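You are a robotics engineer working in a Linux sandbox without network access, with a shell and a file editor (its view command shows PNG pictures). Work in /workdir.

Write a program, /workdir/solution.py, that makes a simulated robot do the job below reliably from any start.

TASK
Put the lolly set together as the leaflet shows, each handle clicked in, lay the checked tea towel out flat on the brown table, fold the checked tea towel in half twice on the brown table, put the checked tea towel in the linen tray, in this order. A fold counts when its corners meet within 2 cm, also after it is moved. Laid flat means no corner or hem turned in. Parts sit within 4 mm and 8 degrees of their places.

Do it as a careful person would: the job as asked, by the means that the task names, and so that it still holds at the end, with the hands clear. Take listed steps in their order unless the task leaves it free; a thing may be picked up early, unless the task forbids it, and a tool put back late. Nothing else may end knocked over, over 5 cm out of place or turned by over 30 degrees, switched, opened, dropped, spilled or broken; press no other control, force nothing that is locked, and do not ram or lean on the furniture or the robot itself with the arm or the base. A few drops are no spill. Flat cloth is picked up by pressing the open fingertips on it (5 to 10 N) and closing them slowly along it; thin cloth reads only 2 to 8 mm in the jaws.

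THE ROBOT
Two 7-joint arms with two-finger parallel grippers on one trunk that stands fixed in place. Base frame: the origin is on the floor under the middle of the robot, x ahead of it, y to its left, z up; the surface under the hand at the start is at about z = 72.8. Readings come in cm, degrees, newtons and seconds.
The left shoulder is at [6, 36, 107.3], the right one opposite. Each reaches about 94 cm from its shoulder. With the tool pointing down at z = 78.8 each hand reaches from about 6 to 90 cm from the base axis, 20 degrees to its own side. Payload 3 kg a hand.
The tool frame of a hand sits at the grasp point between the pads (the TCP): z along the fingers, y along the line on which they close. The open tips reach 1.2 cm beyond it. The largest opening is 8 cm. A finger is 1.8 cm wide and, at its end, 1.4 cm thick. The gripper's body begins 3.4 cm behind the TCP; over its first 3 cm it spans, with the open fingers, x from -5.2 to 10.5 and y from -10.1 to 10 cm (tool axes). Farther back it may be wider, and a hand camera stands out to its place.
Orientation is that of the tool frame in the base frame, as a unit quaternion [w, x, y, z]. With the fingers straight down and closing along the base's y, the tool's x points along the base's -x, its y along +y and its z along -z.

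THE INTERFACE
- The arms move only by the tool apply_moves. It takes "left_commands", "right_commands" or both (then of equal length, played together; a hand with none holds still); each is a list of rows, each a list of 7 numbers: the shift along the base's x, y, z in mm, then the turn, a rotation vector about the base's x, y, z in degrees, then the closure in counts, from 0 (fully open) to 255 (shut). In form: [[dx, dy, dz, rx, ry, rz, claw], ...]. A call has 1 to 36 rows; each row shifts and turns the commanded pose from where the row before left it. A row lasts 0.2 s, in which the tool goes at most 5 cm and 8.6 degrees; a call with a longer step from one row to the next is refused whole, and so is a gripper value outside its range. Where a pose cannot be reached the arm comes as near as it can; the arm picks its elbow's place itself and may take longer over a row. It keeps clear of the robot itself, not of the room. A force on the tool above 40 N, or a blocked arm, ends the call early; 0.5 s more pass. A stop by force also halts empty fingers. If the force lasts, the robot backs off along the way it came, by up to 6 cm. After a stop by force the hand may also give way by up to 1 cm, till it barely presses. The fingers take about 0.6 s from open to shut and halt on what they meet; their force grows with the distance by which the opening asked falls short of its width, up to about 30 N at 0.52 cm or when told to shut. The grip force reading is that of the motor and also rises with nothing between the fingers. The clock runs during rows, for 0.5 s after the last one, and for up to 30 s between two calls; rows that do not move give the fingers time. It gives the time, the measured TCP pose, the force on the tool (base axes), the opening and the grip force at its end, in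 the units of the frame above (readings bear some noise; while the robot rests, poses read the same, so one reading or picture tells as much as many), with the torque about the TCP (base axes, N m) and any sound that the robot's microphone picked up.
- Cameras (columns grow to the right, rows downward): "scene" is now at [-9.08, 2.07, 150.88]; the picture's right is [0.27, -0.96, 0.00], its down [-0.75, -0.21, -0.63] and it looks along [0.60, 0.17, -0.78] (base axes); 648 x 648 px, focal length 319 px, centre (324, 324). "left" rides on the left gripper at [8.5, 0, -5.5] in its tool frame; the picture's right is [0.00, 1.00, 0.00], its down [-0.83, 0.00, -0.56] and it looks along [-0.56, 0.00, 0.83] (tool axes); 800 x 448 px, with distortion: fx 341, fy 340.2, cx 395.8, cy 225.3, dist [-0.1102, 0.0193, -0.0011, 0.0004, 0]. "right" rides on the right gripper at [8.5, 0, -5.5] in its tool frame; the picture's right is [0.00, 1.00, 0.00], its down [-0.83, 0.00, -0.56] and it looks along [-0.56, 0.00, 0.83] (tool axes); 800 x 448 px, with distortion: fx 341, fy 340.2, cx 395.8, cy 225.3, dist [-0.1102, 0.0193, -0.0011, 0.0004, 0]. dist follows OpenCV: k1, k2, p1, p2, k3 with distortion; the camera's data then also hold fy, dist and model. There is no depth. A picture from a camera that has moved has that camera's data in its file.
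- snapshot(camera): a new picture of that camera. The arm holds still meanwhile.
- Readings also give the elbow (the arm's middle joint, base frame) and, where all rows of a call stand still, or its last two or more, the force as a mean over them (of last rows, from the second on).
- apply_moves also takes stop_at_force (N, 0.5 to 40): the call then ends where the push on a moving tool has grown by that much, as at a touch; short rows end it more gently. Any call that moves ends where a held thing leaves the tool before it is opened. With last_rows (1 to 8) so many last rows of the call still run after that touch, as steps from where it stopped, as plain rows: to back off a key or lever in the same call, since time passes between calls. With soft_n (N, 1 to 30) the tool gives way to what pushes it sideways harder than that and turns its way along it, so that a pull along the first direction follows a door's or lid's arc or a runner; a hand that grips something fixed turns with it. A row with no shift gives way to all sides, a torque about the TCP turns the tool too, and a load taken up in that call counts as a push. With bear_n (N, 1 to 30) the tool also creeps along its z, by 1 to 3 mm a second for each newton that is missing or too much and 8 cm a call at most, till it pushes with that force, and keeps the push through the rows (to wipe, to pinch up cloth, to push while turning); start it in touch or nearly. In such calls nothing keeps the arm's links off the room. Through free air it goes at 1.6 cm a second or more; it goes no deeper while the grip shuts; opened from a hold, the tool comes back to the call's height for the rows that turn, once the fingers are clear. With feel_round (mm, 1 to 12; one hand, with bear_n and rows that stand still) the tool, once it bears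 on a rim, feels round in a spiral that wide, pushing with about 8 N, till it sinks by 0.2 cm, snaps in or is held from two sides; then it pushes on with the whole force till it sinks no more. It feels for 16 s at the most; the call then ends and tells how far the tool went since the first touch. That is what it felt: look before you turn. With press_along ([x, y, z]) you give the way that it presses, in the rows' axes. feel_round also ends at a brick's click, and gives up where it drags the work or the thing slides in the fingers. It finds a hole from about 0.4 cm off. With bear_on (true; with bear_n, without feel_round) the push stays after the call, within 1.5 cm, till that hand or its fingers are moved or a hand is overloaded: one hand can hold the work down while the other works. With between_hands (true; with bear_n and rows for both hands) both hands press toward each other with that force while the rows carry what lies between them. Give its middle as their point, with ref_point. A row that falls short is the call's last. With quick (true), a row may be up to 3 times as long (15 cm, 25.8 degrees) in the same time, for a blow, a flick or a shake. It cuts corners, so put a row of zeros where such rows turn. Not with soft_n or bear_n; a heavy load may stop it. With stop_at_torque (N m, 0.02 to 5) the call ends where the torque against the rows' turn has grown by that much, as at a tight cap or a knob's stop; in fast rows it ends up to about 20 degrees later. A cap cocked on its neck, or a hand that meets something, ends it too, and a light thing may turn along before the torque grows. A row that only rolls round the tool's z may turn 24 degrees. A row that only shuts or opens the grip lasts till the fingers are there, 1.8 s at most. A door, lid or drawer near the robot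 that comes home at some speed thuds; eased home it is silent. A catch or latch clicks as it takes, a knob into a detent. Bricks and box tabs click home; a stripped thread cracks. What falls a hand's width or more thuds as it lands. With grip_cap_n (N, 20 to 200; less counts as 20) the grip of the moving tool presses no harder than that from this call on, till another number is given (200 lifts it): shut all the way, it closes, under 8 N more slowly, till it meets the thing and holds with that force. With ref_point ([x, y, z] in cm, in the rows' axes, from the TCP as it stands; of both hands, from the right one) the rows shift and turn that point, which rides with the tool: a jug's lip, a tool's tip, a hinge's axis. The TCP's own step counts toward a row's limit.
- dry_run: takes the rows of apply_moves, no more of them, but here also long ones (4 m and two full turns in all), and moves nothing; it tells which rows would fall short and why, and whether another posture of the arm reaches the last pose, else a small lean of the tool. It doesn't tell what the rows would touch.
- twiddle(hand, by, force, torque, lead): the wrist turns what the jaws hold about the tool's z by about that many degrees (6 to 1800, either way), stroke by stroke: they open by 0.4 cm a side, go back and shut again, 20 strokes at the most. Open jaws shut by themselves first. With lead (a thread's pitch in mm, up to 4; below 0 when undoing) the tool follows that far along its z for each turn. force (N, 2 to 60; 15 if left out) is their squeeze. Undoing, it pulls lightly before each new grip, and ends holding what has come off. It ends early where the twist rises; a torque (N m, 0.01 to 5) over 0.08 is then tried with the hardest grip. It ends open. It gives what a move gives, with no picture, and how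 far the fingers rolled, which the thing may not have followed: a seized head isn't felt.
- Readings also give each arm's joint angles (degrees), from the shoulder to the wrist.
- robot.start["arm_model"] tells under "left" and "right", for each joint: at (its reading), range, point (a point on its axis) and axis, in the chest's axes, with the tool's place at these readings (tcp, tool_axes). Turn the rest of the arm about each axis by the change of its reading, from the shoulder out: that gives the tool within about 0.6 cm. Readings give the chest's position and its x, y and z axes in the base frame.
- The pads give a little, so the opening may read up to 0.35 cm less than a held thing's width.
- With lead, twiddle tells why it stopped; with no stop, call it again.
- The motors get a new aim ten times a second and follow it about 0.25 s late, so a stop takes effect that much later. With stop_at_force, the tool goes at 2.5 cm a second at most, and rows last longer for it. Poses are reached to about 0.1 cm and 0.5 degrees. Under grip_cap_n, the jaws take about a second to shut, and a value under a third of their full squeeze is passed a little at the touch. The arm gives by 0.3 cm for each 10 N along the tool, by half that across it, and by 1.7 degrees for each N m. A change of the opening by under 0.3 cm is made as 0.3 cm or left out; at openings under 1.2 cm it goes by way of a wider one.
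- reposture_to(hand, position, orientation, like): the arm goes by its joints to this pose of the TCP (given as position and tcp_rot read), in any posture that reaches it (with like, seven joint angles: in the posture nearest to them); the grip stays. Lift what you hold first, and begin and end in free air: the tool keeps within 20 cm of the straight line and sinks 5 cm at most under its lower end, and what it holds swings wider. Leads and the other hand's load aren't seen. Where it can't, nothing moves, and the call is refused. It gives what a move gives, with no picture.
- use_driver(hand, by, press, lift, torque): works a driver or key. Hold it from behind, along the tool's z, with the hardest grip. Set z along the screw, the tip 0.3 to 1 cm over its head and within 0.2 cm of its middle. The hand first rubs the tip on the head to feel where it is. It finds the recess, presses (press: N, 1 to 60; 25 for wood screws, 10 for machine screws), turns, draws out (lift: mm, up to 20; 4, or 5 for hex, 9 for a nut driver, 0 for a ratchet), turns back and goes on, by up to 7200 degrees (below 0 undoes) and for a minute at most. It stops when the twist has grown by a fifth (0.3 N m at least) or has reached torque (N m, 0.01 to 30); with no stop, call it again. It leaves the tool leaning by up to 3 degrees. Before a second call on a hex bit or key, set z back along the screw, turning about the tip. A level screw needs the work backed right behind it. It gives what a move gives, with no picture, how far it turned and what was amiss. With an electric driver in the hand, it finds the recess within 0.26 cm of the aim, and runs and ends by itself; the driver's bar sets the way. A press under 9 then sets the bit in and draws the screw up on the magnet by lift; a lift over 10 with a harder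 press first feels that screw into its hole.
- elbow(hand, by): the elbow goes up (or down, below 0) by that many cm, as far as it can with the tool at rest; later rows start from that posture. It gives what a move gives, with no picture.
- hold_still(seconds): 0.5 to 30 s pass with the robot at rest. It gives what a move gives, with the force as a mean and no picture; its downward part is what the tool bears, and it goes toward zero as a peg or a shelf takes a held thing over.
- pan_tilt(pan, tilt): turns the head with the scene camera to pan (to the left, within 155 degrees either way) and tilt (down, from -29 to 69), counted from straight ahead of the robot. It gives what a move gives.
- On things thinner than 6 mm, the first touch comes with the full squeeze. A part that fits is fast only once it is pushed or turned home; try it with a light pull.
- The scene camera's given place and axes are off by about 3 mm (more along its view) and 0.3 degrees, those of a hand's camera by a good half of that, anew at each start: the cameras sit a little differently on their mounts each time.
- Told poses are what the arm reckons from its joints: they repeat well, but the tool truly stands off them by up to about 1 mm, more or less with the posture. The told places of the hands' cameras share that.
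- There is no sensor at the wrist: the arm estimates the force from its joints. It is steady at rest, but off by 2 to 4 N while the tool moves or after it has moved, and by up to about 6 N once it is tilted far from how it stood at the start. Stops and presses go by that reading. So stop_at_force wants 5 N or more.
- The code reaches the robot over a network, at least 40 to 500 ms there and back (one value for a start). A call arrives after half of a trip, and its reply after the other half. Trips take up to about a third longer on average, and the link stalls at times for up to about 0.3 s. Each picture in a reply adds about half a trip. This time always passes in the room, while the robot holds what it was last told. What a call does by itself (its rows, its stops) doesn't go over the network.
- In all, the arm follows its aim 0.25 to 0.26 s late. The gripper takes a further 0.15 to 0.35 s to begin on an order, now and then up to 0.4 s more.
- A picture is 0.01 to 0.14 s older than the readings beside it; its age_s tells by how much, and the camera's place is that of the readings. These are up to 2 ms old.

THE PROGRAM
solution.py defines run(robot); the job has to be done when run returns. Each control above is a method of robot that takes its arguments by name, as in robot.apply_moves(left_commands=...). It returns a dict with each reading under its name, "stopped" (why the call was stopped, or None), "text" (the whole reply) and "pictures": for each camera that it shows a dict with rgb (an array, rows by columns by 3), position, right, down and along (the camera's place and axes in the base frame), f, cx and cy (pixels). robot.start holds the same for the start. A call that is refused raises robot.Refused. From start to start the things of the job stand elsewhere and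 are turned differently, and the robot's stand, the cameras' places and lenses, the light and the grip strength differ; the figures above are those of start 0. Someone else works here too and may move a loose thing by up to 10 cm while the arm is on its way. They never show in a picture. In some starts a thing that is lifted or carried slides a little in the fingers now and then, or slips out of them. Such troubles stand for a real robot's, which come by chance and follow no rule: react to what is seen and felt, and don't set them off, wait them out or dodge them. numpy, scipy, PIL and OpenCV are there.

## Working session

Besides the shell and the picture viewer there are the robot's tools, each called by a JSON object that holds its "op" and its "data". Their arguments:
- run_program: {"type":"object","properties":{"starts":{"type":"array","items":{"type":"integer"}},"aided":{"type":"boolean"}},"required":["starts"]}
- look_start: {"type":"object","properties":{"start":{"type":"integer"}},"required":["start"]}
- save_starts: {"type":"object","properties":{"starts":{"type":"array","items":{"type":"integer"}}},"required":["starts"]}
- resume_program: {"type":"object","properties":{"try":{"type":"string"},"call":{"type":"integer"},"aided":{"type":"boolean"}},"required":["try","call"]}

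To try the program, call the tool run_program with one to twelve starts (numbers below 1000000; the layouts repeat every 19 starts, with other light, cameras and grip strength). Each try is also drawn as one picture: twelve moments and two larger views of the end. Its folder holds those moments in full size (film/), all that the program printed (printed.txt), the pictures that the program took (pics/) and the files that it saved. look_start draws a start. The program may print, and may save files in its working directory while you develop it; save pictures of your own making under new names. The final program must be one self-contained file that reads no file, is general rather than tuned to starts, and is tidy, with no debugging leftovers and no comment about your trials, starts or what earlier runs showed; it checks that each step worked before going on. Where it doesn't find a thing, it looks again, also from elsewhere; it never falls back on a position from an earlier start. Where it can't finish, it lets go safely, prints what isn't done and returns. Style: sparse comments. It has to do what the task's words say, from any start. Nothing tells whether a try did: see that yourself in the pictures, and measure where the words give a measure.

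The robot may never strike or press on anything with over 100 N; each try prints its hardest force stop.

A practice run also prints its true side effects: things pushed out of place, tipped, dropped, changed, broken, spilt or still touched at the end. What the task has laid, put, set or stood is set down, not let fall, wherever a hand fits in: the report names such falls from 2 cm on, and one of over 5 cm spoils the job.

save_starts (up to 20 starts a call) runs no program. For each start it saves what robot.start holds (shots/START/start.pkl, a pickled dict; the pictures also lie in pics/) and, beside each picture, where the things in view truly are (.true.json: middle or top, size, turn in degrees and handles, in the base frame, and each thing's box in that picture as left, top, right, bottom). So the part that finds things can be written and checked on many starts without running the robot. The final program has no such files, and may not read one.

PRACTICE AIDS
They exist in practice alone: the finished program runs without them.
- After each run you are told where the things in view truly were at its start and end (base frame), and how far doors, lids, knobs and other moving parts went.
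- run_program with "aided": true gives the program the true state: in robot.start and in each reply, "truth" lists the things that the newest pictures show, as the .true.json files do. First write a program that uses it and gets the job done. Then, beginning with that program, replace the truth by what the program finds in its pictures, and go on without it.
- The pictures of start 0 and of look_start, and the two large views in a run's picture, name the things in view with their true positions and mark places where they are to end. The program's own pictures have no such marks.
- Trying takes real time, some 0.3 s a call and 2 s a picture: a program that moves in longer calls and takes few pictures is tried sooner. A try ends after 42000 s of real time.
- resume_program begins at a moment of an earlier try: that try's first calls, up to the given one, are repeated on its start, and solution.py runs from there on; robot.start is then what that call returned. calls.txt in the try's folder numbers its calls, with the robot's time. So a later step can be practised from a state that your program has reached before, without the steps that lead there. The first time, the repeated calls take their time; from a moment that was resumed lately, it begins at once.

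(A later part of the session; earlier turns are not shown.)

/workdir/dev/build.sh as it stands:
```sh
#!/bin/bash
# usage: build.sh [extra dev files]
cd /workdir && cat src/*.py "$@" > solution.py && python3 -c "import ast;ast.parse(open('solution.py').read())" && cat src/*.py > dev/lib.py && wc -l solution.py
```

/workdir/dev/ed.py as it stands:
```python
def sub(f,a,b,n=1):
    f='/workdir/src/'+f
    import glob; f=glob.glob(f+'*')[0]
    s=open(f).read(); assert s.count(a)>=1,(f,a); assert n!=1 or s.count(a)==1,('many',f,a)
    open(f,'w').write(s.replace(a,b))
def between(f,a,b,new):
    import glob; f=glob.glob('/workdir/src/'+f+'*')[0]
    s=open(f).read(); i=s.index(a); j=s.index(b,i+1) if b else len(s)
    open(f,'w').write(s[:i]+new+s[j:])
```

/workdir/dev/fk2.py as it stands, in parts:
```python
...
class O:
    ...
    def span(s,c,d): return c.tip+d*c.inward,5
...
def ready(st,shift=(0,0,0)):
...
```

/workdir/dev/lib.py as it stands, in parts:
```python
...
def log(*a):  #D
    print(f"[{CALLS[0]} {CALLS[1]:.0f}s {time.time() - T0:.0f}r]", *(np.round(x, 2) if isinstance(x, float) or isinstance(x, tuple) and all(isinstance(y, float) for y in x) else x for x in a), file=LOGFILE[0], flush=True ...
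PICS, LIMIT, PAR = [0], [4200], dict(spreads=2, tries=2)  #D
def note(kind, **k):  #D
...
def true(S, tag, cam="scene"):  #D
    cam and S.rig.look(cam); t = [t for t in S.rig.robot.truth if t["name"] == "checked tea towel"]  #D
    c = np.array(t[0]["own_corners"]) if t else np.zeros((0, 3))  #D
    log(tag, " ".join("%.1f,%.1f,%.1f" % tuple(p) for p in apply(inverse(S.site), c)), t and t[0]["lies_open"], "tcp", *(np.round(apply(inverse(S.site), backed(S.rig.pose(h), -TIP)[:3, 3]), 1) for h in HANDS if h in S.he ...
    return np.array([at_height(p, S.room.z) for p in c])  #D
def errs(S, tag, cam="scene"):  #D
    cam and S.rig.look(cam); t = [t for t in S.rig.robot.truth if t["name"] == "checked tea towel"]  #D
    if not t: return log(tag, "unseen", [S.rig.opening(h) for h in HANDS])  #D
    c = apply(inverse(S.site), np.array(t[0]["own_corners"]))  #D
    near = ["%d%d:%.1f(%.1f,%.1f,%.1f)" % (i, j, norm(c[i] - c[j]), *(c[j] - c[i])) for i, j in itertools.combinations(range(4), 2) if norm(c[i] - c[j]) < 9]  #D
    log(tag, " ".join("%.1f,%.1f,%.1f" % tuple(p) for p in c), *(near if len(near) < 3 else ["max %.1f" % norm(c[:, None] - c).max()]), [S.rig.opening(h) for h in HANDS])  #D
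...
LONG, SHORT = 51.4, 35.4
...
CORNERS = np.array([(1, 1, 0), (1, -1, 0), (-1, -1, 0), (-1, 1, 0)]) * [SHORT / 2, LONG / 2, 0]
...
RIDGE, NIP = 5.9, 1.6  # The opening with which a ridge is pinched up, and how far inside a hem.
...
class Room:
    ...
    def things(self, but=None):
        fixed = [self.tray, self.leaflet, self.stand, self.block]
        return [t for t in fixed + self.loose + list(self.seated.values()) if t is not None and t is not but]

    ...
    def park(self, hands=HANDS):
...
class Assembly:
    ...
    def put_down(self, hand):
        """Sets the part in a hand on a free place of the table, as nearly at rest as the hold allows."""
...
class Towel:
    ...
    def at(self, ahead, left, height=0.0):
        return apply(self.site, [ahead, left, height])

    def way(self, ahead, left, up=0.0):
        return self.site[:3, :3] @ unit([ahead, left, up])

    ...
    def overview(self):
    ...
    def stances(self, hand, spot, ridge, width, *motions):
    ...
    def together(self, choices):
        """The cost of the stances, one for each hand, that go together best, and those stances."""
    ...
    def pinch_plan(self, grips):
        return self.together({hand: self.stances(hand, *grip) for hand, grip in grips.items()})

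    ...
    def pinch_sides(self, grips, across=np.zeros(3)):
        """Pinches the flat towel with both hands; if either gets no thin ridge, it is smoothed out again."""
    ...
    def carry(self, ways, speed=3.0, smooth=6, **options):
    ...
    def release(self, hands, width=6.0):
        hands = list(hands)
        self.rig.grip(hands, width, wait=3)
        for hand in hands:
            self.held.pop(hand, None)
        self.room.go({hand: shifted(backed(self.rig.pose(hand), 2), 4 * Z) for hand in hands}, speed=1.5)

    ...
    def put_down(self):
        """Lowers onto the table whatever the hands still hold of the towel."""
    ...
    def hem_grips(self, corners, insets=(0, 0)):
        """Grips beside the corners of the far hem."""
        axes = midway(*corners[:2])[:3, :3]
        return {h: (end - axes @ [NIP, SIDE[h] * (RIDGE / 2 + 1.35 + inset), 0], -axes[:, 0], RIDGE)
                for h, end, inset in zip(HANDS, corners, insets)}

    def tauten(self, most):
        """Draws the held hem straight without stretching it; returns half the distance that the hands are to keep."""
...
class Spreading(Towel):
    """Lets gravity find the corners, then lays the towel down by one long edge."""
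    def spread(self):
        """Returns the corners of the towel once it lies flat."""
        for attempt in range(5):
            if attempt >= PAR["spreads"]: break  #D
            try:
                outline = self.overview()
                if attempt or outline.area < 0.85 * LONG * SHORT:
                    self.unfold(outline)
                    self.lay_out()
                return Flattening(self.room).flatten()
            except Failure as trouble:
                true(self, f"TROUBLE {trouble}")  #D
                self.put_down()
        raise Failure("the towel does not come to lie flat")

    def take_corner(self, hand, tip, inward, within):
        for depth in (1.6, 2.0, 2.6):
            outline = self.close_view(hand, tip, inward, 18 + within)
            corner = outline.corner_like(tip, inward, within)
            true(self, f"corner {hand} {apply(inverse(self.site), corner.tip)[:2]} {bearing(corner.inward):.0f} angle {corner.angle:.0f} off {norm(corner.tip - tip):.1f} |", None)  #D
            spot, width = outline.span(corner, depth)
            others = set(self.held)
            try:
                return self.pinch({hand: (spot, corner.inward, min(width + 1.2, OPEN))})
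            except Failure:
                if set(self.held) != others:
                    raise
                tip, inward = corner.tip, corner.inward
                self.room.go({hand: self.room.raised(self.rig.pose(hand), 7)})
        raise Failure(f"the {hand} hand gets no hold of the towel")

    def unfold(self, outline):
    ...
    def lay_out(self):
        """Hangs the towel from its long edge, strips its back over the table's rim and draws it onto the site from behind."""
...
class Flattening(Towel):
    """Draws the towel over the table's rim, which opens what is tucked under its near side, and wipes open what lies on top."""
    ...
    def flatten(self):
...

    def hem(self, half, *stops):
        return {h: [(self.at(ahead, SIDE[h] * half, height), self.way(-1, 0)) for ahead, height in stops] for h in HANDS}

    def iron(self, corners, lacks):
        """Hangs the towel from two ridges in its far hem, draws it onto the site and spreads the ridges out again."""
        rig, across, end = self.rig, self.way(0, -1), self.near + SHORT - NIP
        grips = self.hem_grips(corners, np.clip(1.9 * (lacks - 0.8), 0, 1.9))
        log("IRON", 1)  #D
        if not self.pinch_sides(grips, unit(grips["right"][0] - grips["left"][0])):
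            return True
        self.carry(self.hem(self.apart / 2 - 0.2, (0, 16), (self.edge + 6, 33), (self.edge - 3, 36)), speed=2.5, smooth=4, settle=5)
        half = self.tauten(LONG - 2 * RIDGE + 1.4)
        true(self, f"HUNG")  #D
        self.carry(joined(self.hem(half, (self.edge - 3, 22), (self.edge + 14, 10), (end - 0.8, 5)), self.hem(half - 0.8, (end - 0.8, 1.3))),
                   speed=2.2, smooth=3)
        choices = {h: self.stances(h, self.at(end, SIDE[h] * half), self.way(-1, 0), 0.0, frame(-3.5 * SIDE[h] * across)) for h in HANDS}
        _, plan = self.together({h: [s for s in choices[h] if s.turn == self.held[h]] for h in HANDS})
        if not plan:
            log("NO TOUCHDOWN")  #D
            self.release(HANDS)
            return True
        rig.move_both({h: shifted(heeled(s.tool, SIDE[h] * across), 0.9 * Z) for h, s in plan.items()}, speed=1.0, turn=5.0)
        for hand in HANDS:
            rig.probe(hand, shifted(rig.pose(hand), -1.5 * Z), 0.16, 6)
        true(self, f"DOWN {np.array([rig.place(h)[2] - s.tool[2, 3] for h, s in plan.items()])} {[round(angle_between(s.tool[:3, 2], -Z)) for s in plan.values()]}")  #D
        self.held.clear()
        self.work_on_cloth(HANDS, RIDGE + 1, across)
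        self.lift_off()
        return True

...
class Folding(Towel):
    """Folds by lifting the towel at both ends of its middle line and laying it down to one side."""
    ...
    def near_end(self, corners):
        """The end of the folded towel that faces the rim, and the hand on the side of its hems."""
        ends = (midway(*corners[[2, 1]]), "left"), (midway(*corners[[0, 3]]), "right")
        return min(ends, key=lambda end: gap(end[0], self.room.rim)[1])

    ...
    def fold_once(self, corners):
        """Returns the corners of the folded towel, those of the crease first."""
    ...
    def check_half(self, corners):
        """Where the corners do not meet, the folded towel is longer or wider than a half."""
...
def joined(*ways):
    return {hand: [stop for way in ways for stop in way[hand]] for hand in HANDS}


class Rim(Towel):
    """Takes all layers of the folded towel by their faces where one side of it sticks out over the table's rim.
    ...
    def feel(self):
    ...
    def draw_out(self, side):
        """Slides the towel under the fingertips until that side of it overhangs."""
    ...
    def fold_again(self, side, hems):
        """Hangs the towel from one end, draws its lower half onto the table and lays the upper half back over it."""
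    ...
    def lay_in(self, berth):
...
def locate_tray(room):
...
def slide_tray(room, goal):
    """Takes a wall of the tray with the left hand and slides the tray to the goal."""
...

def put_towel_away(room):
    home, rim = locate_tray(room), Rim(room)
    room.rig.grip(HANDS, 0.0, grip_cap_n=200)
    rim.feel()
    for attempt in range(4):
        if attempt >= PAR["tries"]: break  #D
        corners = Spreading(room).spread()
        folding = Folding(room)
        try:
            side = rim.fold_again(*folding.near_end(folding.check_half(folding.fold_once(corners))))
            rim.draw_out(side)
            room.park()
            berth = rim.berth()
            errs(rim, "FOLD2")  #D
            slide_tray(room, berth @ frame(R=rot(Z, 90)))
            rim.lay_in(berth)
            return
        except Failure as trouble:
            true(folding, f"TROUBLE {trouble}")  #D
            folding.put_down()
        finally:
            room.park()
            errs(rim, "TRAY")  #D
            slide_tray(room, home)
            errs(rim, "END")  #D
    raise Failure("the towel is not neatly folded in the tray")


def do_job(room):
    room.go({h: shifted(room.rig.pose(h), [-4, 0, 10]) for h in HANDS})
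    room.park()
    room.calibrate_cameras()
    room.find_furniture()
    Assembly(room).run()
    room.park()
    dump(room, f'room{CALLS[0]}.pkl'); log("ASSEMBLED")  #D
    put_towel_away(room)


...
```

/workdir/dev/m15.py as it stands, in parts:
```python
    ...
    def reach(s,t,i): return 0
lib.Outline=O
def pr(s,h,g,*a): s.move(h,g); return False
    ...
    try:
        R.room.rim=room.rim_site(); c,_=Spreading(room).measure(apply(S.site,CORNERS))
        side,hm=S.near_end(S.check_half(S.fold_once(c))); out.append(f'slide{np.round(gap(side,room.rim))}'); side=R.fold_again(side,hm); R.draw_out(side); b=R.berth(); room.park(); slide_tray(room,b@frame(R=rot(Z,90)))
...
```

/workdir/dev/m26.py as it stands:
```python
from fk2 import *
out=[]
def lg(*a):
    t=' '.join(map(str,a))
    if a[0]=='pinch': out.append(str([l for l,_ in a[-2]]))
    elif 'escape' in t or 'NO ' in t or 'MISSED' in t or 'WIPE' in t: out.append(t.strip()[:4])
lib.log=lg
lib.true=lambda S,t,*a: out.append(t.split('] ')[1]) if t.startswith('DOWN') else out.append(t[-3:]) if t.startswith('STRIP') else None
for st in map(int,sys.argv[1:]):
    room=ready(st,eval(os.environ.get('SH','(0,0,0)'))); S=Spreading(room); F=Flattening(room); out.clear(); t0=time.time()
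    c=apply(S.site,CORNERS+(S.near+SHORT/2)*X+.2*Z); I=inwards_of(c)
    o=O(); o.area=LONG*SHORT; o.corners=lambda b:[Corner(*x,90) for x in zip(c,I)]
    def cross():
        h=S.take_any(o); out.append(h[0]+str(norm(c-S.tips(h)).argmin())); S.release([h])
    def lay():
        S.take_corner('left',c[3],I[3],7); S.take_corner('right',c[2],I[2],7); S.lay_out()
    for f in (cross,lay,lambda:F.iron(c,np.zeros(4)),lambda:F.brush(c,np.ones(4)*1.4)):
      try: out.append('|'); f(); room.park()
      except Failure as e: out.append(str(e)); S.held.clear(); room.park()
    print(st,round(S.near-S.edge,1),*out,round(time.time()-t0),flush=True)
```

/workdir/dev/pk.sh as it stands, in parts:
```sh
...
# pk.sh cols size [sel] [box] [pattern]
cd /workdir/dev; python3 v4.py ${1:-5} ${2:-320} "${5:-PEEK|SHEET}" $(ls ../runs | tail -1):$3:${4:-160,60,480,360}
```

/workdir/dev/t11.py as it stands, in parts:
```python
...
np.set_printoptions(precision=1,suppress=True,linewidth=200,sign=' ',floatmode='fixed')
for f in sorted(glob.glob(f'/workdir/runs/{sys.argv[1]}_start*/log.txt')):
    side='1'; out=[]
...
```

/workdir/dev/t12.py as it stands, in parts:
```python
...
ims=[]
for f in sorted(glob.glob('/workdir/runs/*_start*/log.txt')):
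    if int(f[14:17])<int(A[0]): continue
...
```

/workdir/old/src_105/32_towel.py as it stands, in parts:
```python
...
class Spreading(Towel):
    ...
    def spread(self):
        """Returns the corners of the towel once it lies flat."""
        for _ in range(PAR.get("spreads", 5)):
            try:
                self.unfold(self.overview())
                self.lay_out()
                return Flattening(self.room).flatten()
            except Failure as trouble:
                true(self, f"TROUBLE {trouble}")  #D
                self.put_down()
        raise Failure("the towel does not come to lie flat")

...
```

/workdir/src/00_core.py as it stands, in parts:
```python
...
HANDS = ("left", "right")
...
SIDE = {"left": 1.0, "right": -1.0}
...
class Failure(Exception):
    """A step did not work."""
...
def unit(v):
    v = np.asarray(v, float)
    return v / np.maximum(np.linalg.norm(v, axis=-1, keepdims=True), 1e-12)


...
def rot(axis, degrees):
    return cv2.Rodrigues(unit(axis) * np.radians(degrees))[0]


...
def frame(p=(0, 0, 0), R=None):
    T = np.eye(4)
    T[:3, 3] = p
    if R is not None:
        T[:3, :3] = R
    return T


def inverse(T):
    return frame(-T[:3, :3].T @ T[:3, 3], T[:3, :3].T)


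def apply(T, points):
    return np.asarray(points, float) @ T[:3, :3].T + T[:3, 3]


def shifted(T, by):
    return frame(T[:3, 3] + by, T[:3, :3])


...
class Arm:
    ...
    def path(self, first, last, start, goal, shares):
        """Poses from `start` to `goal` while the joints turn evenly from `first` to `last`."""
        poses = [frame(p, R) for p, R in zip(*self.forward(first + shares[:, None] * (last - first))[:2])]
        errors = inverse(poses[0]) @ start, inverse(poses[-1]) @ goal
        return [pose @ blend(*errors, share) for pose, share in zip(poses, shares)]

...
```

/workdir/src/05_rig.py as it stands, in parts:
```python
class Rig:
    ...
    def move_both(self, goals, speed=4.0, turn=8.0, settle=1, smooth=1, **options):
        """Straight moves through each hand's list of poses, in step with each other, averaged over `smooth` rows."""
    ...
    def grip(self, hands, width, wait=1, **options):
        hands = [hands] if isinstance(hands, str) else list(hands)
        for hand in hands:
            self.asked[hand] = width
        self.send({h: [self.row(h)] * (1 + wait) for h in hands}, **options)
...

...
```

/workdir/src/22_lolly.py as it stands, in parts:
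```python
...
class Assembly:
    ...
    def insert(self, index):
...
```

```bash
cd /workdir/dev && cat > /tmp/q.py <<'E'
import sys; sys.path.insert(0,'/workdir/dev')
from fk2 import *
room=ready(11); F=Flattening(room)
for dx in (-2,0,1.5,3):
    c=apply(F.site,CORNERS+(F.near+SHORT/2+dx)*X+.2*Z); g=F.hem_grips(c)
    print(dx,[(len(F.stances(h,*g[h])),round(room.rig.arms[h].span(g[h][0]))) for h in HANDS],F.pinch_plan(g)[0])
for t in room.things(): 
    p=apply(inverse(F.site),t.skin); print(t.shape.name,p.min(0).round(),p.max(0).round())
E
python3 /tmp/q.py; grep -n "def make_room" -A48 ../src/22_lolly.py
```

```text
-2 [(10, 57), (0, 73)] inf
0 [(12, 59), (3, 75)] 1.2918535732794956
1.5 [(12, 60), (3, 77)] 1.2824687544875837
3 [(12, 62), (0, 78)] inf
tray [-8. 31. -0.] [30. 65.  3.]
leaflet [ 17. -54.   0.] [ 43. -10.  26.]
stand [ -9. -55.   0.] [  2. -38.   4.]
block [ 10. -42.  -0.] [ 15. -25.   3.]
mould [ -7. -43.   1.] [ -3. -39.   8.]
mould [ -7. -48.   1.] [ -2. -45.   8.]
mould [ -6. -54.   1.] [ -1. -51.   8.]
handle [ -7. -43.   3.] [ -3. -39.  12.]
handle [ -7. -48.   3.] [ -2. -45.  12.]
handle [ -6. -54.   3.] [ -1. -51.  12.]
funnel [ -1. -48.   2.] [  3. -44.   7.]
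95:    def make_room(self):
96-        """Slides the finished set aside if it stands where the towel is to lie; tells whether it did."""
97-        room, rig, stand = self.room, self.rig, self.room.stand
98-        load = [stand, *room.seated.values()]
99-        sheet, lane = Thing(SHEET, room.towel_site(load)), Thing(LANE, room.rim_site(load))
100-        rim = stand.skin[np.abs(STAND.skin[:, 2] - 1) < 0.45]
101-        now = min(sheet.distance(rim).min(), lane.distance(rim).min() + 3)
102-        log("room", now)  #D
103-        if now > 9:
104-            return False
105-        others = [t for t in room.things() if t not in load]
106-        points, moves = skin_of(others), []
107-        for x, y, turn in itertools.product(range(-30, 21, 2), range(-40, 1, 2), (0, 12, -12, 24, -24)):
108-            pose = frame(stand.pose[:3, 3] + [x, y, 0], rot(Z, turn) @ stand.pose[:3, :3])
109-            there = apply(pose @ inverse(stand.pose), rim)
110-            free = min(sheet.distance(there).min(), lane.distance(there).min() + 3, 12)
111-            if free > now + 2 and room.rim_distance(there).min() > 2.5:
112-                cost = np.hypot(x, y) + abs(turn) / 5 - 4 * free
113-                moves += [(cost, blend(stand.pose, pose, 0.5), pose), (cost + 3, shifted(pose, [-0.2 * x, -0.8 * y, 0]), pose)]
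114-        plans = sorted((plan for g in SHIFTS[STAND] for plan in self.pick_plans("right", stand, [g])), key=lambda plan: plan[0])
115-        for _, bend, pose in sorted(moves, key=lambda move: move[0]):
116-            steps = [blend(a, b, share) @ inverse(stand.pose) for a, b in ((stand.pose, bend), (bend, pose))
117-                     for share in np.linspace(0.2, 1, 5)]
118-            if min(clearance(others, apply(step, rim)) for step in steps) < min(1.2, clearance(others, rim)):
119-                continue
120-            for plan in plans:
121-                tools = [step @ stand.pose @ plan[3].pose for step in steps]
122-                joints, slack = rig.arms["right"].solve(tools + [backed(tools[-1], 9)], plan[4])
123-                if slack.min() > 6 and all(min(clearance(hand_parts(t, OPEN), points), room.arm_room("right", q, points)) > 0.6
124-                                           for t, q in zip(tools, joints)):
125-                    self.take(*plan[1:])
126-                    hold = room.carried.pop("right")[1]
127-                    log("slide stand", stand.middle, pose[:3, 3], gap(pose, stand.pose))  #D
128-                    rig.move("right", [shifted(p @ hold, 0.1 * Z) for p in (stand.pose, bend, pose)], speed=0.8, turn=2.0)
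129-                    stand.pose = rig.pose("right") @ inverse(hold)
130-                    self.reseat()
131-                    self.let_go("right", 1.4)
132-                    return True
133-        return False
134-
135-    def fill(self, index):
136-        shape = SEATS[index][0]
137-        settings = [g for g in SETTINGS[shape] if self.setting_pose(index, g.pose, g.width)]
138-        if not settings:
139-            raise Failure(f"the place of a {shape.name} is out of reach")
140-        relays = [Grasp(r.pose, r.width, r.cost + self.next_grasp(r, settings)[0]) for r in RELAYS[shape]]
141-        parts = [part for part in self.room.loose if part.shape is shape]
142-        plans = [plan for part in parts for plan in self.pick_plans("right", part, PICKS[shape], relays)]
143-        if min((plan[0] for plan in plans), default=np.inf) > 1.0 + 0.5 * (shape is not HANDLE) + 0.4 * len(self.put_aside):
```

```bash
cd /workdir/dev && cat > e.py <<'E'
from ed import *
between('33','    def hem(self, half','        rig.move_both({h: shifted(heeled','''    def hem(self, half, *stops, left=0.0):
        return {h: [(self.at(ahead, left + SIDE[h] * half, height), self.way(-1, 0)) for ahead, height in stops] for h in HANDS}

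    def landing(self, half):
        """How far ahead and to the left the held hem is best set down, and the stances there."""
        options = []
        for shift, left in itertools.product((0, -1.5, 1.5), (0, 1.5, 3)):
            end = self.near + SHORT - NIP + shift
            choices = {h: self.stances(h, self.at(end, left + SIDE[h] * half), self.way(-1, 0), 0.0, frame(3.5 * self.way(0, SIDE[h])))
                       for h in HANDS}
            cost, plan = self.together({h: [s for s in choices[h] if s.turn == self.held[h]] for h in HANDS})
            options.append((cost + (abs(shift) + left) / 2, end, left, plan))
        return min(options, key=lambda option: option[0])[1:]

    def iron(self, corners, lacks):
        """Hangs the towel from two ridges in its far hem, draws it onto the site and spreads the ridges out again."""
        rig, across, insets = self.rig, self.way(0, -1), np.clip(1.9 * (lacks[:2] - 0.8), 0, 1.9)
        insets += min(itertools.product((0, 1.9), (0, 1.9, 3.8)), key=lambda more: self.pinch_plan(self.hem_grips(corners, insets + more))[0] + sum(more))
        grips = self.hem_grips(corners, insets)
        log("IRON", 1, insets)  #D
        if not self.pinch_sides(grips, unit(grips["right"][0] - grips["left"][0])):
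            return True
        self.carry(self.hem(self.apart / 2 - 0.2, (0, 16), (self.edge + 6, 33), (self.edge - 3, 36)), speed=2.5, smooth=4, settle=5)
        half = self.tauten(LONG - 2 * RIDGE + 1.4 - insets.sum())
        true(self, f"HUNG")  #D
        end, left, plan = self.landing(half)
        self.carry(joined(self.hem(half, (self.edge - 3, 22), (self.edge + 14, 10), (end - 0.8, 5), left=left),
                          self.hem(half - 0.8, (end - 0.8, 1.3), left=left)), speed=2.2, smooth=3)
        if not plan:
            log("NO TOUCHDOWN")  #D
            self.release(HANDS)
            return True
''')
between('90','def put_towel_away','def do_job','''def put_towel_away(room):
    home, rim = locate_tray(room), Rim(room)
    room.rig.grip(HANDS, 0.0, grip_cap_n=200)
    rim.feel()
    for _ in range(24):
        folding = Folding(room)
        try:
            corners = folding.check_half(folding.fold_once(Spreading(room).spread()))
            rim.draw_out(rim.fold_again(*folding.near_end(corners)))
            room.park()
            berth = rim.berth()
            errs(rim, "FOLD2")  #D
            slide_tray(room, berth @ frame(R=rot(Z, 90)))
            rim.lay_in(berth)
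            if PAR["again"]: errs(rim, "SUCCESS"); continue  #D
            return
        except Failure as trouble:
            true(folding, f"TROUBLE {trouble}")  #D
            folding.put_down()
        finally:
            room.park()
            slide_tray(room, home)
            errs(rim, "END")  #D
    raise Failure("the towel is not neatly folded in the tray")


''')
between('32','        for attempt in range(5):','    def take_corner','''        self.unfold(self.overview())
        self.lay_out()
        return Flattening(self.room).flatten()

''')
sub('01','[4200], dict(spreads=2, tries=2)','[6000], dict(again=True)')
E
python3 e.py && ./build.sh && python3 m26.py 11 10 3 && sed -i 's/c,_=Spreading(room).measure(/_,c=Spreading(room).close_ups(/; s/^lib.Outline=O$/lib.Outline=O; O.bound=lambda s,t,*w:t; FakeRobot.dry_run=lambda s,**k:dict(text="")/' m15.py && python3 m15.py 3 17 | cut -c1-300
cat > sm.py <<'E'
# sm.py run-prefix [starts]: one compact line per cycle
import sys,re,glob
for d in sorted(glob.glob(f'/workdir/runs/{sys.argv[1]}_start*')):
    if sys.argv[2:] and d.split('start')[1] not in sys.argv[2:]: continue
    out=[]; on=False
    for l in open(d+'/log.txt'):
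        m=re.match(r'\[(\d+) \S+ (\d+)r\]\s+(.*)',l)
        if not m: continue
        n,t,s=m.groups(); w=s.split()
        r1=lambda x:' '.join(('%.1f'%float(v)).replace('0.','.',abs(float(v))<.95) for v in re.findall(r'-?\d+\.?\d*|inf',x))
        if w[0]=='ASSEMBLED' or w[0]=='felt': on or out.append(f'{t}r'); on=True
        if not on: continue
        if w[0]=='hang': out.append('h%.0f'%float(w[1]))
        elif w[0]=='stretch': out.append('s%.0f'%float(w[2]))
        elif w[0]=='taut': out.append('t%.0f'%float(w[1]))
        elif w[0]=='SHEET': out.append(f'c{n}')
        elif w[0]=='FLAWS': out.append('['+r1(s)+']')
        elif w[0]=='IRON': out.append('I')
        elif w[0] in('MISSED','NO','WIPE','dry'): out.append(w[0])
        elif w[0]=='TROUBLE': out.append(f'c{n} !'+re.split(r' -?\d',s[8:])[0].replace('the towel','T')[:36]+f' {t}r\n   ')
        elif w[0] in('FOLD1','FOLD2','PACKET','SUCCESS'): out.append(f'c{n} '+w[0]+('['+r1(s[6:].split('|')[0])+']' if '|' in s else '')+' '+' '.join(re.findall(r'(?<=\d\d:)[\d.]+|(?<=max )[\d.]+',s))+(f' {t}r\n   ' if w[0]=='SUCCESS' else ''))
    print(d.split('_')[-1],*out)
E
```

```text
2898 solution.py
11 1.1 | [0] l2 | [35] [0] RIP PED | [1, 1] [0, 24] | WIPE WIPE WIPE WIPE 13
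10 2.1 | [0] l2 | [35] [0] RIP PED | [1, 24] [0, 35] | WIPE WIPE WIPE WIPE 11
3 3.8 | [0] l2 | [24] [0] RIP PED | [1, 1] [0, 0] | WIPE WIPE WIPE WIPE 11
3 M rim[36.  4.] free 22,16,12 P0/12<5> . . 12/0. slide[11. 30.] berth 1.0 [24. 26.] 30 24
17 M rim[38.  3.] free 12,4,12 P0/12<4> 0/12. . 25/0. slide[12. 30.] berth 1.1 [32. 22.] 10 18
```

```bash
cd /workdir/dev && cat > e.py <<'E'
from ed import *
sub('90','''            room.park()
            berth = rim.berth()''','''            locate_tray(room)
            berth = rim.berth()''')
E
python3 e.py && ./build.sh && python3 -m pyflakes ../solution.py 2>&1 | head
```

```text
2898 solution.py
python3.13: No module named pyflakes
```

{"op": "run_program", "data": {"starts": [38,47,20,21,23,26,27,36,37,25,32,49], "aided": true}}

```text
start 38: the program ran to its end; ended at 2369 s after 860 calls; force stops 2, the hardest at 51 N; side effects: du towel is still touched; picture: runs/114_start38/film.png
truly, at the start (base frame, cm): 
truly, at the end (base frame, cm): lolly stand middle [61.7, -24.5, 75.9], turned -74.0 degrees; filling funnel middle [65.3, -23.5, 78.1], turned 160.0 degrees; lolly mould middle [61.8, -30.3, 78.2], turned 106.0 degrees; lolly mould middle [58.7, -19.5, 78.2], turned 106.0 degrees; lolly mould middle [60.2, -24.9, 78.2], turned 106.0 degrees; lolly handle middle [60.2, -24.9, 81.1], turned 106.0 degrees; lolly handle middle [58.7, -19.5, 81.1], turned 106.0 degrees; checked tea towel middle [52.2, 23.1, 77.4], its own corners [[53.5, 30.2, 73.9], [61.2, 11.2, 74.2], [56.7, 8.8, 74.2], [49.5, 24.1, 74.5]], 21% lying open; brown table top [66.5, 24.2, 73.8], turned -80.0 degrees; tray top [52.4, 65.5, 74.4], turned -72.0 degrees; drying block middle [70.0, -14.3, 75.3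], turned -80.0 degrees; linen tray middle [52.4, 65.5, 75.5], turned -72.0 degrees; lolly set leaflet middle [87.2, -7.6, 87.1], turned -78.0 degrees
EXC TimeoutError()

start 47: the program ran to its end; ended at 2344 s after 984 calls; force stops 4, the hardest at 40 N; side effects: du towel is still touched; picture: runs/114_start47/film.png
truly, at the start (base frame, cm): 
truly, at the end (base frame, cm): lolly stand middle [60.7, -45.5, 75.6], turned 75.0 degrees; filling funnel middle [56.9, -44.5, 77.8], turned 99.0 degrees; lolly mould middle [60.7, -51.2, 77.9], turned 75.0 degrees; checked tea towel middle [61.3, 0.8, 74.0], its own corners [[44.7, 25.9, 76.1], [73.8, 24.5, 73.6], [72.5, -25.1, 73.7], [44.8, -23.3, 74.2]], 87% lying open; brown table top [77.3, 0.0, 73.5], turned -91.0 degrees; drying block middle [73.2, -38.5, 75.0], turned -91.0 degrees; linen tray middle [73.2, 43.4, 75.2], turned -96.0 degrees
EXC TimeoutError()

start 20: the program ran to its end; ended at 2384 s after 972 calls; force stops 3, the hardest at 41 N; side effects: du towel is still touched; picture: runs/114_start20/film.png
truly, at the start (base frame, cm): 
truly, at the end (base frame, cm): lolly stand middle [44.3, -54.5, 74.9], turned -87.0 degrees; filling funnel middle [48.1, -54.2, 77.1], turned 91.0 degrees; lolly mould middle [42.4, -48.9, 77.2], turned 93.0 degrees; lolly mould middle [42.8, -54.6, 77.2], turned 93.0 degrees; lolly handle middle [42.4, -48.9, 80.1], turned 93.0 degrees; lolly handle middle [42.8, -54.6, 80.1], turned 93.0 degrees; checked tea towel middle [57.2, 23.0, 83.2], its own corners [[53.4, 18.4, 75.6], [55.1, 17.6, 77.6], [55.2, 14.9, 72.9], [51.9, 23.3, 72.9]], 10% lying open; brown table top [65.9, -9.3, 72.8], turned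 -99.0 degrees; tray top [60.1, 37.1, 73.4], turned -81.0 degrees; linen tray middle [60.1, 37.1, 74.6], turned -81.0 degrees
EXC TimeoutError()

start 21: the program ran to its end; ended at 1965 s after 820 calls; force stops 2, the hardest at 40 N; side effects: none; picture: runs/114_start21/film.png
truly, at the start (base frame, cm): 
truly, at the end (base frame, cm): lolly stand middle [56.8, -46.1, 75.0], turned -78.0 degrees; filling funnel middle [60.5, -45.3, 77.2], turned 53.0 degrees; lolly mould middle [56.4, -52.0, 77.3], turned -79.0 degrees; lolly mould middle [55.3, -46.5, 77.3], turned 102.0 degrees; lolly mould middle [54.1, -40.9, 77.3], turned 102.0 degrees; lolly handle middle [54.1, -40.9, 80.2], turned 102.0 degrees; lolly handle middle [55.3, -46.5, 80.2], turned -78.0 degrees; lolly handle middle [56.4, -52.0, 80.2], turned -79.0 degrees; checked tea towel middle [56.3, -8.7, 74.0], its own corners [[62.2, 3.3, 73.0], [55.9, 5.5, 73.0], [58.5, -30.7, 73.2], [56.3, -16.2, 73.0]], 26% lying open; brown table top [71.7, 3.5, 72.9], turned -88.0 degrees; tray top [57.2, 46.3, 73.5], turned -116.0 degrees
Not done: the towel, as a hand did not get to its goal.

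start 23: the program ran to its end; ended at 2634 s after 1016 calls; force stops 4, the hardest at 47 N; side effects: du towel is still touched; picture: runs/114_start23/film.png
truly, at the start (base frame, cm): 
truly, at the end (base frame, cm): lolly stand middle [40.0, -45.9, 75.9], turned 140.0 degrees; filling funnel middle [37.6, -48.8, 78.1], turned 19.0 degrees; lolly mould middle [41.0, -44.8, 78.2], turned -40.0 degrees; lolly mould middle [36.8, -41.1, 78.2], turned 140.0 degrees; lolly mould middle [45.3, -48.3, 78.2], turned -41.0 degrees; lolly handle middle [41.0, -44.8, 81.1], turned -40.0 degrees; lolly handle middle [45.3, -48.3, 81.1], turned -41.0 degrees; lolly handle middle [36.8, -41.1, 81.1], turned -40.0 degrees; checked tea towel middle [61.9, -4.2, 74.0], its own corners [[81.3, 19.6, 74.1], [46.2, 22.2, 73.9], [45.7, -27.2, 75.3], [74.2, -25.4, 73.9]], 95% lying open; brown table top [72.4, -1.0, 73.8], turned -103.0 degrees; drying block middle [60.6, -37.8, 75.3], turned -103.0 degrees; lolly set leaflet middle [86.7, -41.7, 87.1], turned -97.0 degrees
EXC TimeoutError()

start 26: the program ran to its end; ended at 2948 s after 1309 calls; force stops 0; side effects: none; picture: runs/114_start26/film.png
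truly, at the start (base frame, cm): 
truly, at the end (base frame, cm): lolly stand middle [52.3, -58.8, 74.7], turned -99.0 degrees; filling funnel middle [56.0, -59.4, 76.9], turned -84.0 degrees; lolly mould middle [49.8, -64.1, 77.0], turned -99.0 degrees; lolly mould middle [51.7, -53.0, 77.0], turned 81.0 degrees; lolly mould middle [50.8, -58.5, 77.0], turned -99.0 degrees; lolly handle middle [49.8, -64.1, 79.9], turned -99.0 degrees; lolly handle middle [51.7, -53.0, 79.9], turned -99.0 degrees; lolly handle middle [50.8, -58.5, 79.9], turned -99.0 degrees; checked tea towel middle [71.6, 30.3, 73.9], its own corners [[82.8, 21.2, 73.6], [83.0, 22.1, 75.4], [82.5, 21.0, 74.1], [81.6, 21.4, 73.9]], 24% lying open; brown table top [75.5, -14.9, 72.6], turned -100.0 degrees; tray top [71.4, 30.5, 73.2], turned -98.0 degrees
Not done: the towel, as the towel is not neatly folded in the tray.

start 27: the program ran to its end; ended at 1360 s after 604 calls; force stops 1, the hardest at 40 N; side effects: none; picture: runs/114_start27/film.png
truly, at the start (base frame, cm): 
truly, at the end (base frame, cm): lolly stand middle [54.9, -49.0, 74.4], turned 74.0 degrees; filling funnel middle [51.2, -48.0, 76.6], turned -180.0 degrees; lolly mould middle [56.4, -49.4, 76.7], turned 74.0 degrees; lolly mould middle [55.0, -54.8, 76.7], turned -106.0 degrees; lolly mould middle [57.9, -44.1, 76.7], turned 74.0 degrees; lolly handle middle [55.0, -54.8, 79.6], turned 74.0 degrees; lolly handle middle [57.9, -44.1, 79.6], turned 74.0 degrees; lolly handle middle [56.4, -49.4, 79.6], turned 74.0 degrees; checked tea towel middle [63.7, -5.3, 73.7], its own corners [[65.8, -19.3, 76.5], [63.4, -15.3, 72.4], [61.7, -8.6, 73.7], [64.7, 1.0, 72.4]], 23% lying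 open; brown table top [71.0, -3.6, 72.3], turned -91.0 degrees; tray top [59.5, 39.9, 72.9], turned -94.0 degrees
Not done: the towel, as a hand did not get to its goal.

start 36: the program ran to its end; ended at 2308 s after 918 calls; force stops 2, the hardest at 40 N; side effects: du towel is still touched; picture: runs/114_start36/film.png
truly, at the start (base frame, cm): 
truly, at the end (base frame, cm): lolly stand middle [63.8, -28.6, 74.3], turned -82.0 degrees; filling funnel middle [67.5, -28.0, 76.5], turned 122.0 degrees; lolly mould middle [61.4, -23.2, 76.6], turned -82.0 degrees; lolly mould middle [62.2, -28.8, 76.6], turned -82.0 degrees; lolly mould middle [63.0, -34.3, 76.6], turned -83.0 degrees; lolly handle middle [63.0, -34.3, 79.5], turned 98.0 degrees; lolly handle middle [61.4, -23.2, 79.5], turned 98.0 degrees; lolly handle middle [62.2, -28.8, 79.5], turned -82.0 degrees; checked tea towel middle [60.3, 13.8, 74.1], its own corners [[59.6, 10.3, 83.6], [64.2, 12.8, 74.7], [67.8, 35.4, 73.3], [68.5, 16.8, 72.9]], 23% lying open; brown table top [71.2, 21.7, 72.2], turned -81.0 degrees; tray top [54.0, 60.1, 72.8], turned -69.0 degrees; drying block middle [73.8, -16.9, 73.7], turned -81.0 degrees; lolly set leaflet middle [93.0, -8.1, 85.5], turned -91.0 degrees
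EXC TimeoutError()

start 37: the program ran to its end; ended at 2448 s after 984 calls; force stops 3, the hardest at 40 N; side effects: du towel is still touched; picture: runs/114_start37/film.png
truly, at the start (base frame, cm): 
truly, at the end (base frame, cm): lolly stand middle [41.5, -59.4, 75.0], turned -12.0 degrees; filling funnel middle [42.2, -55.7, 77.2], turned 23.0 degrees; lolly mould middle [46.6, -62.0, 77.3], turned -12.0 degrees; lolly mould middle [41.1, -60.9, 77.3], turned -12.0 degrees; lolly handle middle [46.6, -62.0, 80.2], turned -12.0 degrees; lolly handle middle [41.1, -60.9, 80.2], turned -12.0 degrees; checked tea towel middle [84.2, -17.8, 96.2], its own corners [[79.3, -42.3, 110.3], [82.2, -41.7, 80.1], [88.8, 7.8, 82.3], [81.8, 2.7, 112.3]], 13% lying open; brown table top [71.2, -17.7, 72.9], turned -101.0 degrees; tray top [66.7, 23.6, 73.5], turned -95.0 degrees; lolly set leaflet middle [86.4, -53.3, 86.2], turned -99.0 degrees; drying block middle [60.4, -54.8, 74.4], turned -101.0 degrees
EXC TimeoutError()

start 25: the program ran to its end; ended at 2300 s after 969 calls; force stops 3, the hardest at 40 N; side effects: du towel is still touched; picture: runs/114_start25/film.png
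truly, at the start (base frame, cm): 
truly, at the end (base frame, cm): lolly stand middle [63.0, -23.1, 74.2], turned -62.0 degrees; filling funnel middle [66.4, -21.3, 76.4], turned 160.0 degrees; lolly mould middle [59.0, -19.0, 76.5], turned 118.0 degrees; lolly mould middle [64.3, -28.8, 76.5], turned -62.0 degrees; lolly mould middle [61.6, -23.9, 76.5], turned -62.0 degrees; lolly handle middle [61.6, -23.9, 79.4], turned -62.0 degrees; lolly handle middle [59.0, -19.0, 79.4], turned 118.0 degrees; lolly handle middle [64.3, -28.8, 79.4], turned -62.0 degrees; checked tea towel middle [55.0, 17.6, 79.0], its own corners [[52.4, 27.1, 72.7], [60.8, 0.0, 72.2], [60.0, 1.3, 72.4], [55.2, 27.7, 78.0]], 18% lying open; brown table top [65.4, 26.1, 72.1], turned -77.0 degrees; tray top [44.7, 67.6, 72.7], turned -54.0 degrees; linen tray middle [44.7, 67.6, 73.9], turned -54.0 degrees
EXC TimeoutError()

start 32: the program ran to its end; ended at 2278 s after 972 calls; force stops 2, the hardest at 40 N; side effects: du towel is still touched; picture: runs/114_start32/film.png
truly, at the start (base frame, cm): lolly stand middle [63.2, -24.7, 75.3], turned -84.0 degrees; filling funnel middle [46.2, -9.8, 75.9], turned -95.0 degrees; lolly mould middle [55.9, -9.8, 76.8], turned -90.0 degrees; lolly mould middle [51.9, -18.6, 76.8], turned -96.0 degrees; lolly mould middle [50.9, -37.4, 76.8], turned -78.0 degrees; lolly handle middle [54.1, 0.1, 74.8], turned 65.0 degrees; lolly handle middle [62.6, -42.0, 74.8], turned 114.0 degrees; lolly handle middle [68.7, -7.9, 74.8], turned 146.0 degrees; checked tea towel middle [65.1, 17.1, 75.3], its own corners [[56.9, 12.7, 73.2], [64.3, 4.2, 74.5], [75.3, 28.1, 73.2], [60.7, 28.8, 73.3]], 25% lying open; brown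 table top [74.2, 15.3, 73.2], turned -84.0 degrees; tray top [60.6, 60.0, 73.8], turned -95.0 degrees; drying block middle [75.0, -23.3, 74.7], turned -84.0 degrees; lolly set leaflet middle [95.6, -16.6, 86.4], turned -72.0 degrees; linen tray middle [60.6, 60.0, 74.9], turned -95.0 degrees
truly, at the end (base frame, cm): lolly stand middle [63.3, -34.5, 75.3], turned -82.0 degrees; filling funnel middle [67.0, -34.0, 77.5], turned 125.0 degrees; lolly mould middle [61.0, -29.2, 77.6], turned -82.0 degrees; lolly mould middle [61.7, -34.8, 77.6], turned 97.0 degrees; lolly mould middle [62.4, -40.2, 77.6], turned 98.0 degrees; lolly handle middle [61.0, -29.2, 80.5], turned 98.0 degrees; lolly handle middle [62.4, -40.2, 80.5], turned 98.0 degrees; lolly handle middle [61.7, -34.8, 80.5], turned 98.0 degrees; checked tea towel middle [33.8, 9.0, 94.3], its own corners [[35.5, -14.1, 79.9], [39.3, -6.8, 107.4], [36.3, 27.0, 107.4], [31.1, 33.7, 80.6]], 24% lying open; brown table top [74.2, 15.3, 73.2], turned -84.0 degrees; tray top [60.6, 60.0, 73.8], turned -95.0 degrees
EXC TimeoutError()

start 49: the program ran to its end; ended at 2137 s after 813 calls; force stops 3, the hardest at 41 N; side effects: du towel is still touched; picture: runs/114_start49/film.png
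truly, at the start (base frame, cm): 
truly, at the end (base frame, cm): lolly stand middle [61.0, -29.4, 75.5], turned -70.0 degrees; filling funnel middle [64.5, -28.0, 77.7], turned -178.0 degrees; lolly mould middle [57.7, -24.6, 77.8], turned 110.0 degrees; lolly mould middle [59.6, -29.9, 77.8], turned -70.0 degrees; lolly mould middle [61.5, -35.1, 77.8], turned 110.0 degrees; lolly handle middle [61.5, -35.1, 80.7], turned -70.0 degrees; lolly handle middle [59.6, -29.9, 80.7], turned -70.0 degrees; lolly handle middle [57.7, -24.6, 80.7], turned 110.0 degrees; checked tea towel middle [55.9, 10.2, 76.5], its own corners [[46.7, 33.9, 88.7], [50.3, 4.9, 73.5], [56.6, -2.9, 73.5], [53.9, -6.3, 73.5]], 23% lying open; brown table top [67.2, 19.1, 73.4], turned -76.0 degrees; drying block middle [72.8, -19.2, 74.9], turned -76.0 degrees; lolly set leaflet middle [91.2, -13.3, 86.7], turned -70.0 degrees; linen tray middle [52.0, 59.4, 75.1], turned -103.0 degrees
EXC TimeoutError()
```

```bash
cd /workdir && python3 dev/sm.py 114 | cut -c1-260 | awk '!(/^ +c[0-9]+ !/ && prev==$2$3$4) {print} {prev=$2$3$4}'
```

```text
start20 924r h44 s57 t44 c395 [.2 3.4 .5 .6 5.8] I t34 c426 [1.1 5.0 .2 .5 13.2] WIPE WIPE c456 [.2 5.2 1.7 .5 11.9] c463 !T does not come to lie flat 2141r
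    h57 s57 t49 c527 [.5 1.1 .1 1.1 1.9] I t40 c559 [.4 .2 .6 1.2 .4] WIPE c578 [1.1 .2 .4 .4 1.2] I t40 c610 [-.1 .6 .3 1.6 .3] WIPE c630 [1.1 .6 .3 .5 1.1] c660 FOLD1[.3 1.3 -.1 .6 1.2] 1.1 3.1 c661 !the first fold is askew 3478r
    h31 h56 s57 t49 c744 [.5 1.4 -.3 .4 2.1] I t40 c776 [.8 .7 -.1 .2 .7] WIPE c794 [.6 .9 .0 .2 .9] c822 FOLD1[.1 .6 .2 1.2 .2] 0.5 2.3 c843 !a hand did not get to its goal 4802r
    h31 h31 h31 h36 h45 c950 !T is not in the left hand 5655r
    h31
start21 901r h53 s57 t43 c389 [.7 .7 1.7 .4 6.1] I t40 c422 [-.0 .7 .3 .7 .8] c450 FOLD1[1.0 .5 .1 .5 .3] 0.7 1.1 c451 !the first fold is askew 2170r
    h31 h31 h53 s57 t49 c548 [.4 .4 .5 1.6 2.1] I t41 c580 [.1 .1 .8 .6 .4] WIPE c598 [.1 .1 .1 .6 .6] c626 FOLD1[1.7 .9 -.1 .7 .5] 0.7 1.0 c627 !the first fold is askew 3559r
    h31 h31 h56 s57 t49 c725 [7.7 -.3 -.7 -1.0 inf] I MISSED c745 [7.3 -.3 .1 -.5 inf] WIPE c759 [5.0 .1 -.3 -.7 inf] c762 !T does not come to lie flat 4680r
    h50 s57 c798 !the right arm finds no way to its go 4941r
   
start23 462r c285 !a stand is not where it was 930r
    h53 s57 t49 c398 [.1 .7 -.5 .5 2.7] I t41 c431 [.3 .9 .3 -.0 .6] WIPE c449 [.3 .5 .3 .1 .5] c477 FOLD1[-.6 .8 -.0 .5 .3] 0.6 0.7 c498 !a hand did not get to its goal 2476r
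    h31 h55 s57 t49 c582 [.2 -.0 1.2 .9 2.7] I t41 c614 [.3 .5 .6 .2 .1] c642 FOLD1[-.3 .3 .2 .5 .6] 0.2 0.5 c663 !a hand did not get to its goal 3719r
    h31 h56 s57 t49 c745 [-.9 1.1 .7 .0 inf] I t40 c776 [-.0 3.0 .6 .1 1.3] WIPE c794 [.1 5.0 1.2 .1 7.7] c801 !T does not come to lie flat 4823r
    h51 s57 t45 c875 [2.6 1.9 .3 2.2 inf] I t34 c907 [.2 2.9 -.2 1.4 .9] WIPE WIPE c936 [.7 1.1 .7 .5 1.4] I t39 c969 [.2 1.8 1.5 .6 6.1] WIPE WIPE c998 [.1 1.8 1.3 .6 4.5] c1005 !T does not come to lie flat 5961r
   
start25 966r h31 h31 h50 s57 t49 c453 [.2 1.2 2.7 1.4 6.4] I t39 c486 [.8 1.5 .7 1.7 .9] WIPE WIPE WIPE c528 [.4 1.1 .7 1.1 1.8] I t40 c562 [.3 1.8 .7 2.1 1.3] WIPE WIPE c598 [.3 .9 .6 .2 1.4] c605 !T does not come to lie flat 3090r
    h54 s57 t49 c673 !a hand did not get to its goal 3680r
    h31 h55 s57 t49 c769 [1.1 .5 .3 .9 2.6] I t40 c801 [.6 .1 .7 1.2 .7] WIPE c822 [.5 .1 .7 .8 .7] c850 FOLD1[-.2 1.5 -.1 .1 1.0] 1.9 1.5 c851 !the first fold is askew 4890r
    h31 h31 h31 h31 h31 h31
start26 1092r h50 s57 t44 c383 [.2 5.0 3.3 -.1 6.4] I t39 c416 [.1 1.9 .3 .3 3.2] WIPE c434 [.3 .3 1.1 .3 4.7] I t38 c468 [.8 1.4 1.7 .4 3.4] WIPE WIPE WIPE c509 [.4 1.3 1.2 .4 2.6] c516 !T does not come to lie flat 2801r
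    h53 s57 t44 c578 [3.8 1.2 .6 -.1 9.1] I t38 c612 [1.8 1.1 .2 1.0 4.9] WIPE WIPE WIPE c653 [1.9 1.2 .0 3.2 5.1] c660 !T does not come to lie flat 3758r
    h56 s57 t49 c726 [.7 1.6 2.7 -.6 7.0] I t39 c757 [.7 .1 1.6 -.2 .7] WIPE c776 [.8 .1 .7 -.2 .6] c804 FOLD1[-.1 1.0 -.3 .3 .5] 3.6 2.3 c849 PACKET[18.3 18.0 26.3] 2.3 c864 FOLD2 2.5 c900 PACKET[16.6 15.9 26.5] 2.0 c901 SUCCESS 2.0 5247r
    c931 !no corner of T can be taken 5325r
   
start27 878r h49 s57 t44 c371 [.6 1.9 2.8 -.1 5.2] I t39 c405 [.6 .8 .5 .5 3.6] WIPE c423 [.6 .7 .7 .4 3.5] I t39 c455 [-.1 1.0 .1 .5 4.1] WIPE c474 [-.5 .9 .1 .3 inf] c477 !T does not come to lie flat 2343r
    h49 s57 t49 c544 [1.1 .1 .0 2.7 4.3] I c551 !the hands cannot get at T 3005r
    h57 c582 !the left arm finds no way to its goa 3225r
   
start32 888r h55 s50 h31 h49 s57 t49 c409 [-.0 1.7 5.0 -.4 8.3] I t39 c441 [-.9 -.3 .1 -.5 inf] I t39 c470 [-.6 .5 .4 -.4 inf] c473 !T does not come to lie flat 2670r
    h55 s57 t49 c540 [.7 1.1 -.6 .9 2.7] I t40 c573 [.0 1.5 .1 .6 .4] WIPE c593 [-.1 .5 .2 .5 1.2] I t41 c625 [.2 .4 .1 .6 1.7] c632 !T does not come to lie flat 3739r
    h53 s57 t49 c708 [.3 .3 1.4 .1 1.9] I t41 c740 [.8 .9 .5 .3 2.6] WIPE WIPE c768 [.4 .9 .5 .1 2.4] I t38 c800 [.2 1.3 1.7 .3 3.9] WIPE WIPE c831 [.4 -.6 1.7 .3 4.2] c838 !T does not come to lie flat 4991r
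    h55 s57 c870 !a hand did not get to its goal 5209r
    h31 h53 s57 t49 c957 [.3 1.1 6.2 .5 12.9] I
start36 964r h54 s57 t44 c398 [.2 1.5 2.6 .2 3.9] I MISSED c418 [-.0 .7 2.9 .1 5.9] WIPE c437 [-.0 3.6 2.3 .5 inf] c440 !T does not come to lie flat 2021r
    h52 s57 t45 c502 [.9 .6 1.1 3.2 10.8] I t41 c535 [-.0 1.4 .1 1.4 .3] WIPE WIPE c566 [.2 1.3 -.1 .1 .3] c573 !T does not come to lie flat 3078r
    h31 h54 s57 t46 c653 [-.6 2.3 2.1 -.1 inf] I t36 c681 [1.2 3.3 -.1 .5 8.3] WIPE WIPE c710 [.5 2.6 -.1 .2 7.6] c717 !T does not come to lie flat 4156r
    h31 h43 h31 h42 h31 h37 h31 c849 !T does not come open 5429r
    h61 s57 t49 c915 !a hand did not get to its goal 5956r
   
start37 1296r h46 s57 t42 c484 [.2 3.4 1.3 -.2 6.7] I t32 c516 [.2 3.7 .2 .4 11.3] WIPE c536 [.5 3.2 -.1 -.1 8.5] c543 !T does not come to lie flat 2470r
    h51 s57 c576 !a hand did not get to its goal 2825r
    h47 s57 c626 !T is not in the right hand 3219r
    h31 h31 h56 s57 t49 c732 [1.1 .4 -.0 .7 1.7] I t41 c763 [1.3 .7 .5 .3 .6] WIPE c782 [.5 .8 .5 .5 .5] c810 FOLD1[.2 1.0 -.0 .6 .4] 0.7 2.6 c831 !a hand did not get to its goal 4750r
    h31 h31 h31 h58 c913 !T is not in the right hand 5396r
    h56 s58 t45
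start38 954r h44 h31 h52 s57 t49 c405 [-.5 1.2 3.9 1.2 inf] I t40 c433 [1.3 -.0 .5 .3 2.6] WIPE c451 [1.7 .4 .7 1.2 8.2] c458 !T does not come to lie flat 2641r
    h31 h42 h31 h57 s57 t49 c578 [.4 1.4 6.7 .9 12.1] I t40 c610 [.8 -.1 .9 .1 .8] WIPE c628 [.7 -.1 .5 .1 .8] c656 FOLD1[.7 1.5 .3 .9 1.1] 1.9 3.3 c657 !the first fold is askew 4363r
    h31 h31 h31 h59 s57 t49 c775 [1.3 .2 .1 2.4 2.7] I t40 c806 [.6 -.1 .5 .6 .4] c834 FOLD1[.8 1.8 -.3 .5 .7] 1.9 0.9 c835 !the first fold is askew 5712r
    h31
start47 841r h61 s57 t49 c358 [.4 1.7 3.3 -0.9 7.3] I t39 c389 [.1 1.4 -.1 .4 .4] WIPE c407 [.1 .7 .4 .3 1.9] I t40 c441 [.1 1.5 -.1 .2 .4] WIPE c459 [.0 .8 1.0 .2 2.8] c466 !T does not come to lie flat 2276r
    h58 s57 t49 c555 [2.4 -.1 .5 .8 6.3] I t38 c587 [1.6 -.0 .3 4.0 6.2] WIPE WIPE c614 [3.4 .0 .2 2.7 6.4] c621 !T does not come to lie flat 3403r
    h31 h56 s57 t49 c705 [.7 .5 2.9 .0 3.8] I t41 c736 [.6 -.1 .6 .4 .1] c764 FOLD1[.2 .6 -.1 .2 1.1] 1.5 2.1 c809 PACKET[19.1 18.8 26.3] 3.1 c824 FOLD2 2.9 c859 PACKET[17.3 17.6 26.3] 3.5 c860 SUCCESS 3.5 5051r
    h31 h31 h61 s57 t49
start49 1004r h31 h44 s57 t49 c417 c418 !T has not opened out 2099r
    h48 s57 t49 c483 c484 !T has not opened out 2914r
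    h54 s57 t49 c548 c549 !T has not opened out 3481r
    h52 s55 h31 h45 s52 h31 h46 s53 h31 h45 s57 t46 c725 [1.7 1.1 -.2 .2 5.2] I t33 c756 [.9 2.0 .1 .6 6.7] WIPE WIPE c785 [1.9 2.1 .8 -.1 inf] c788 !T does not come to lie flat 5764r
    h31
```

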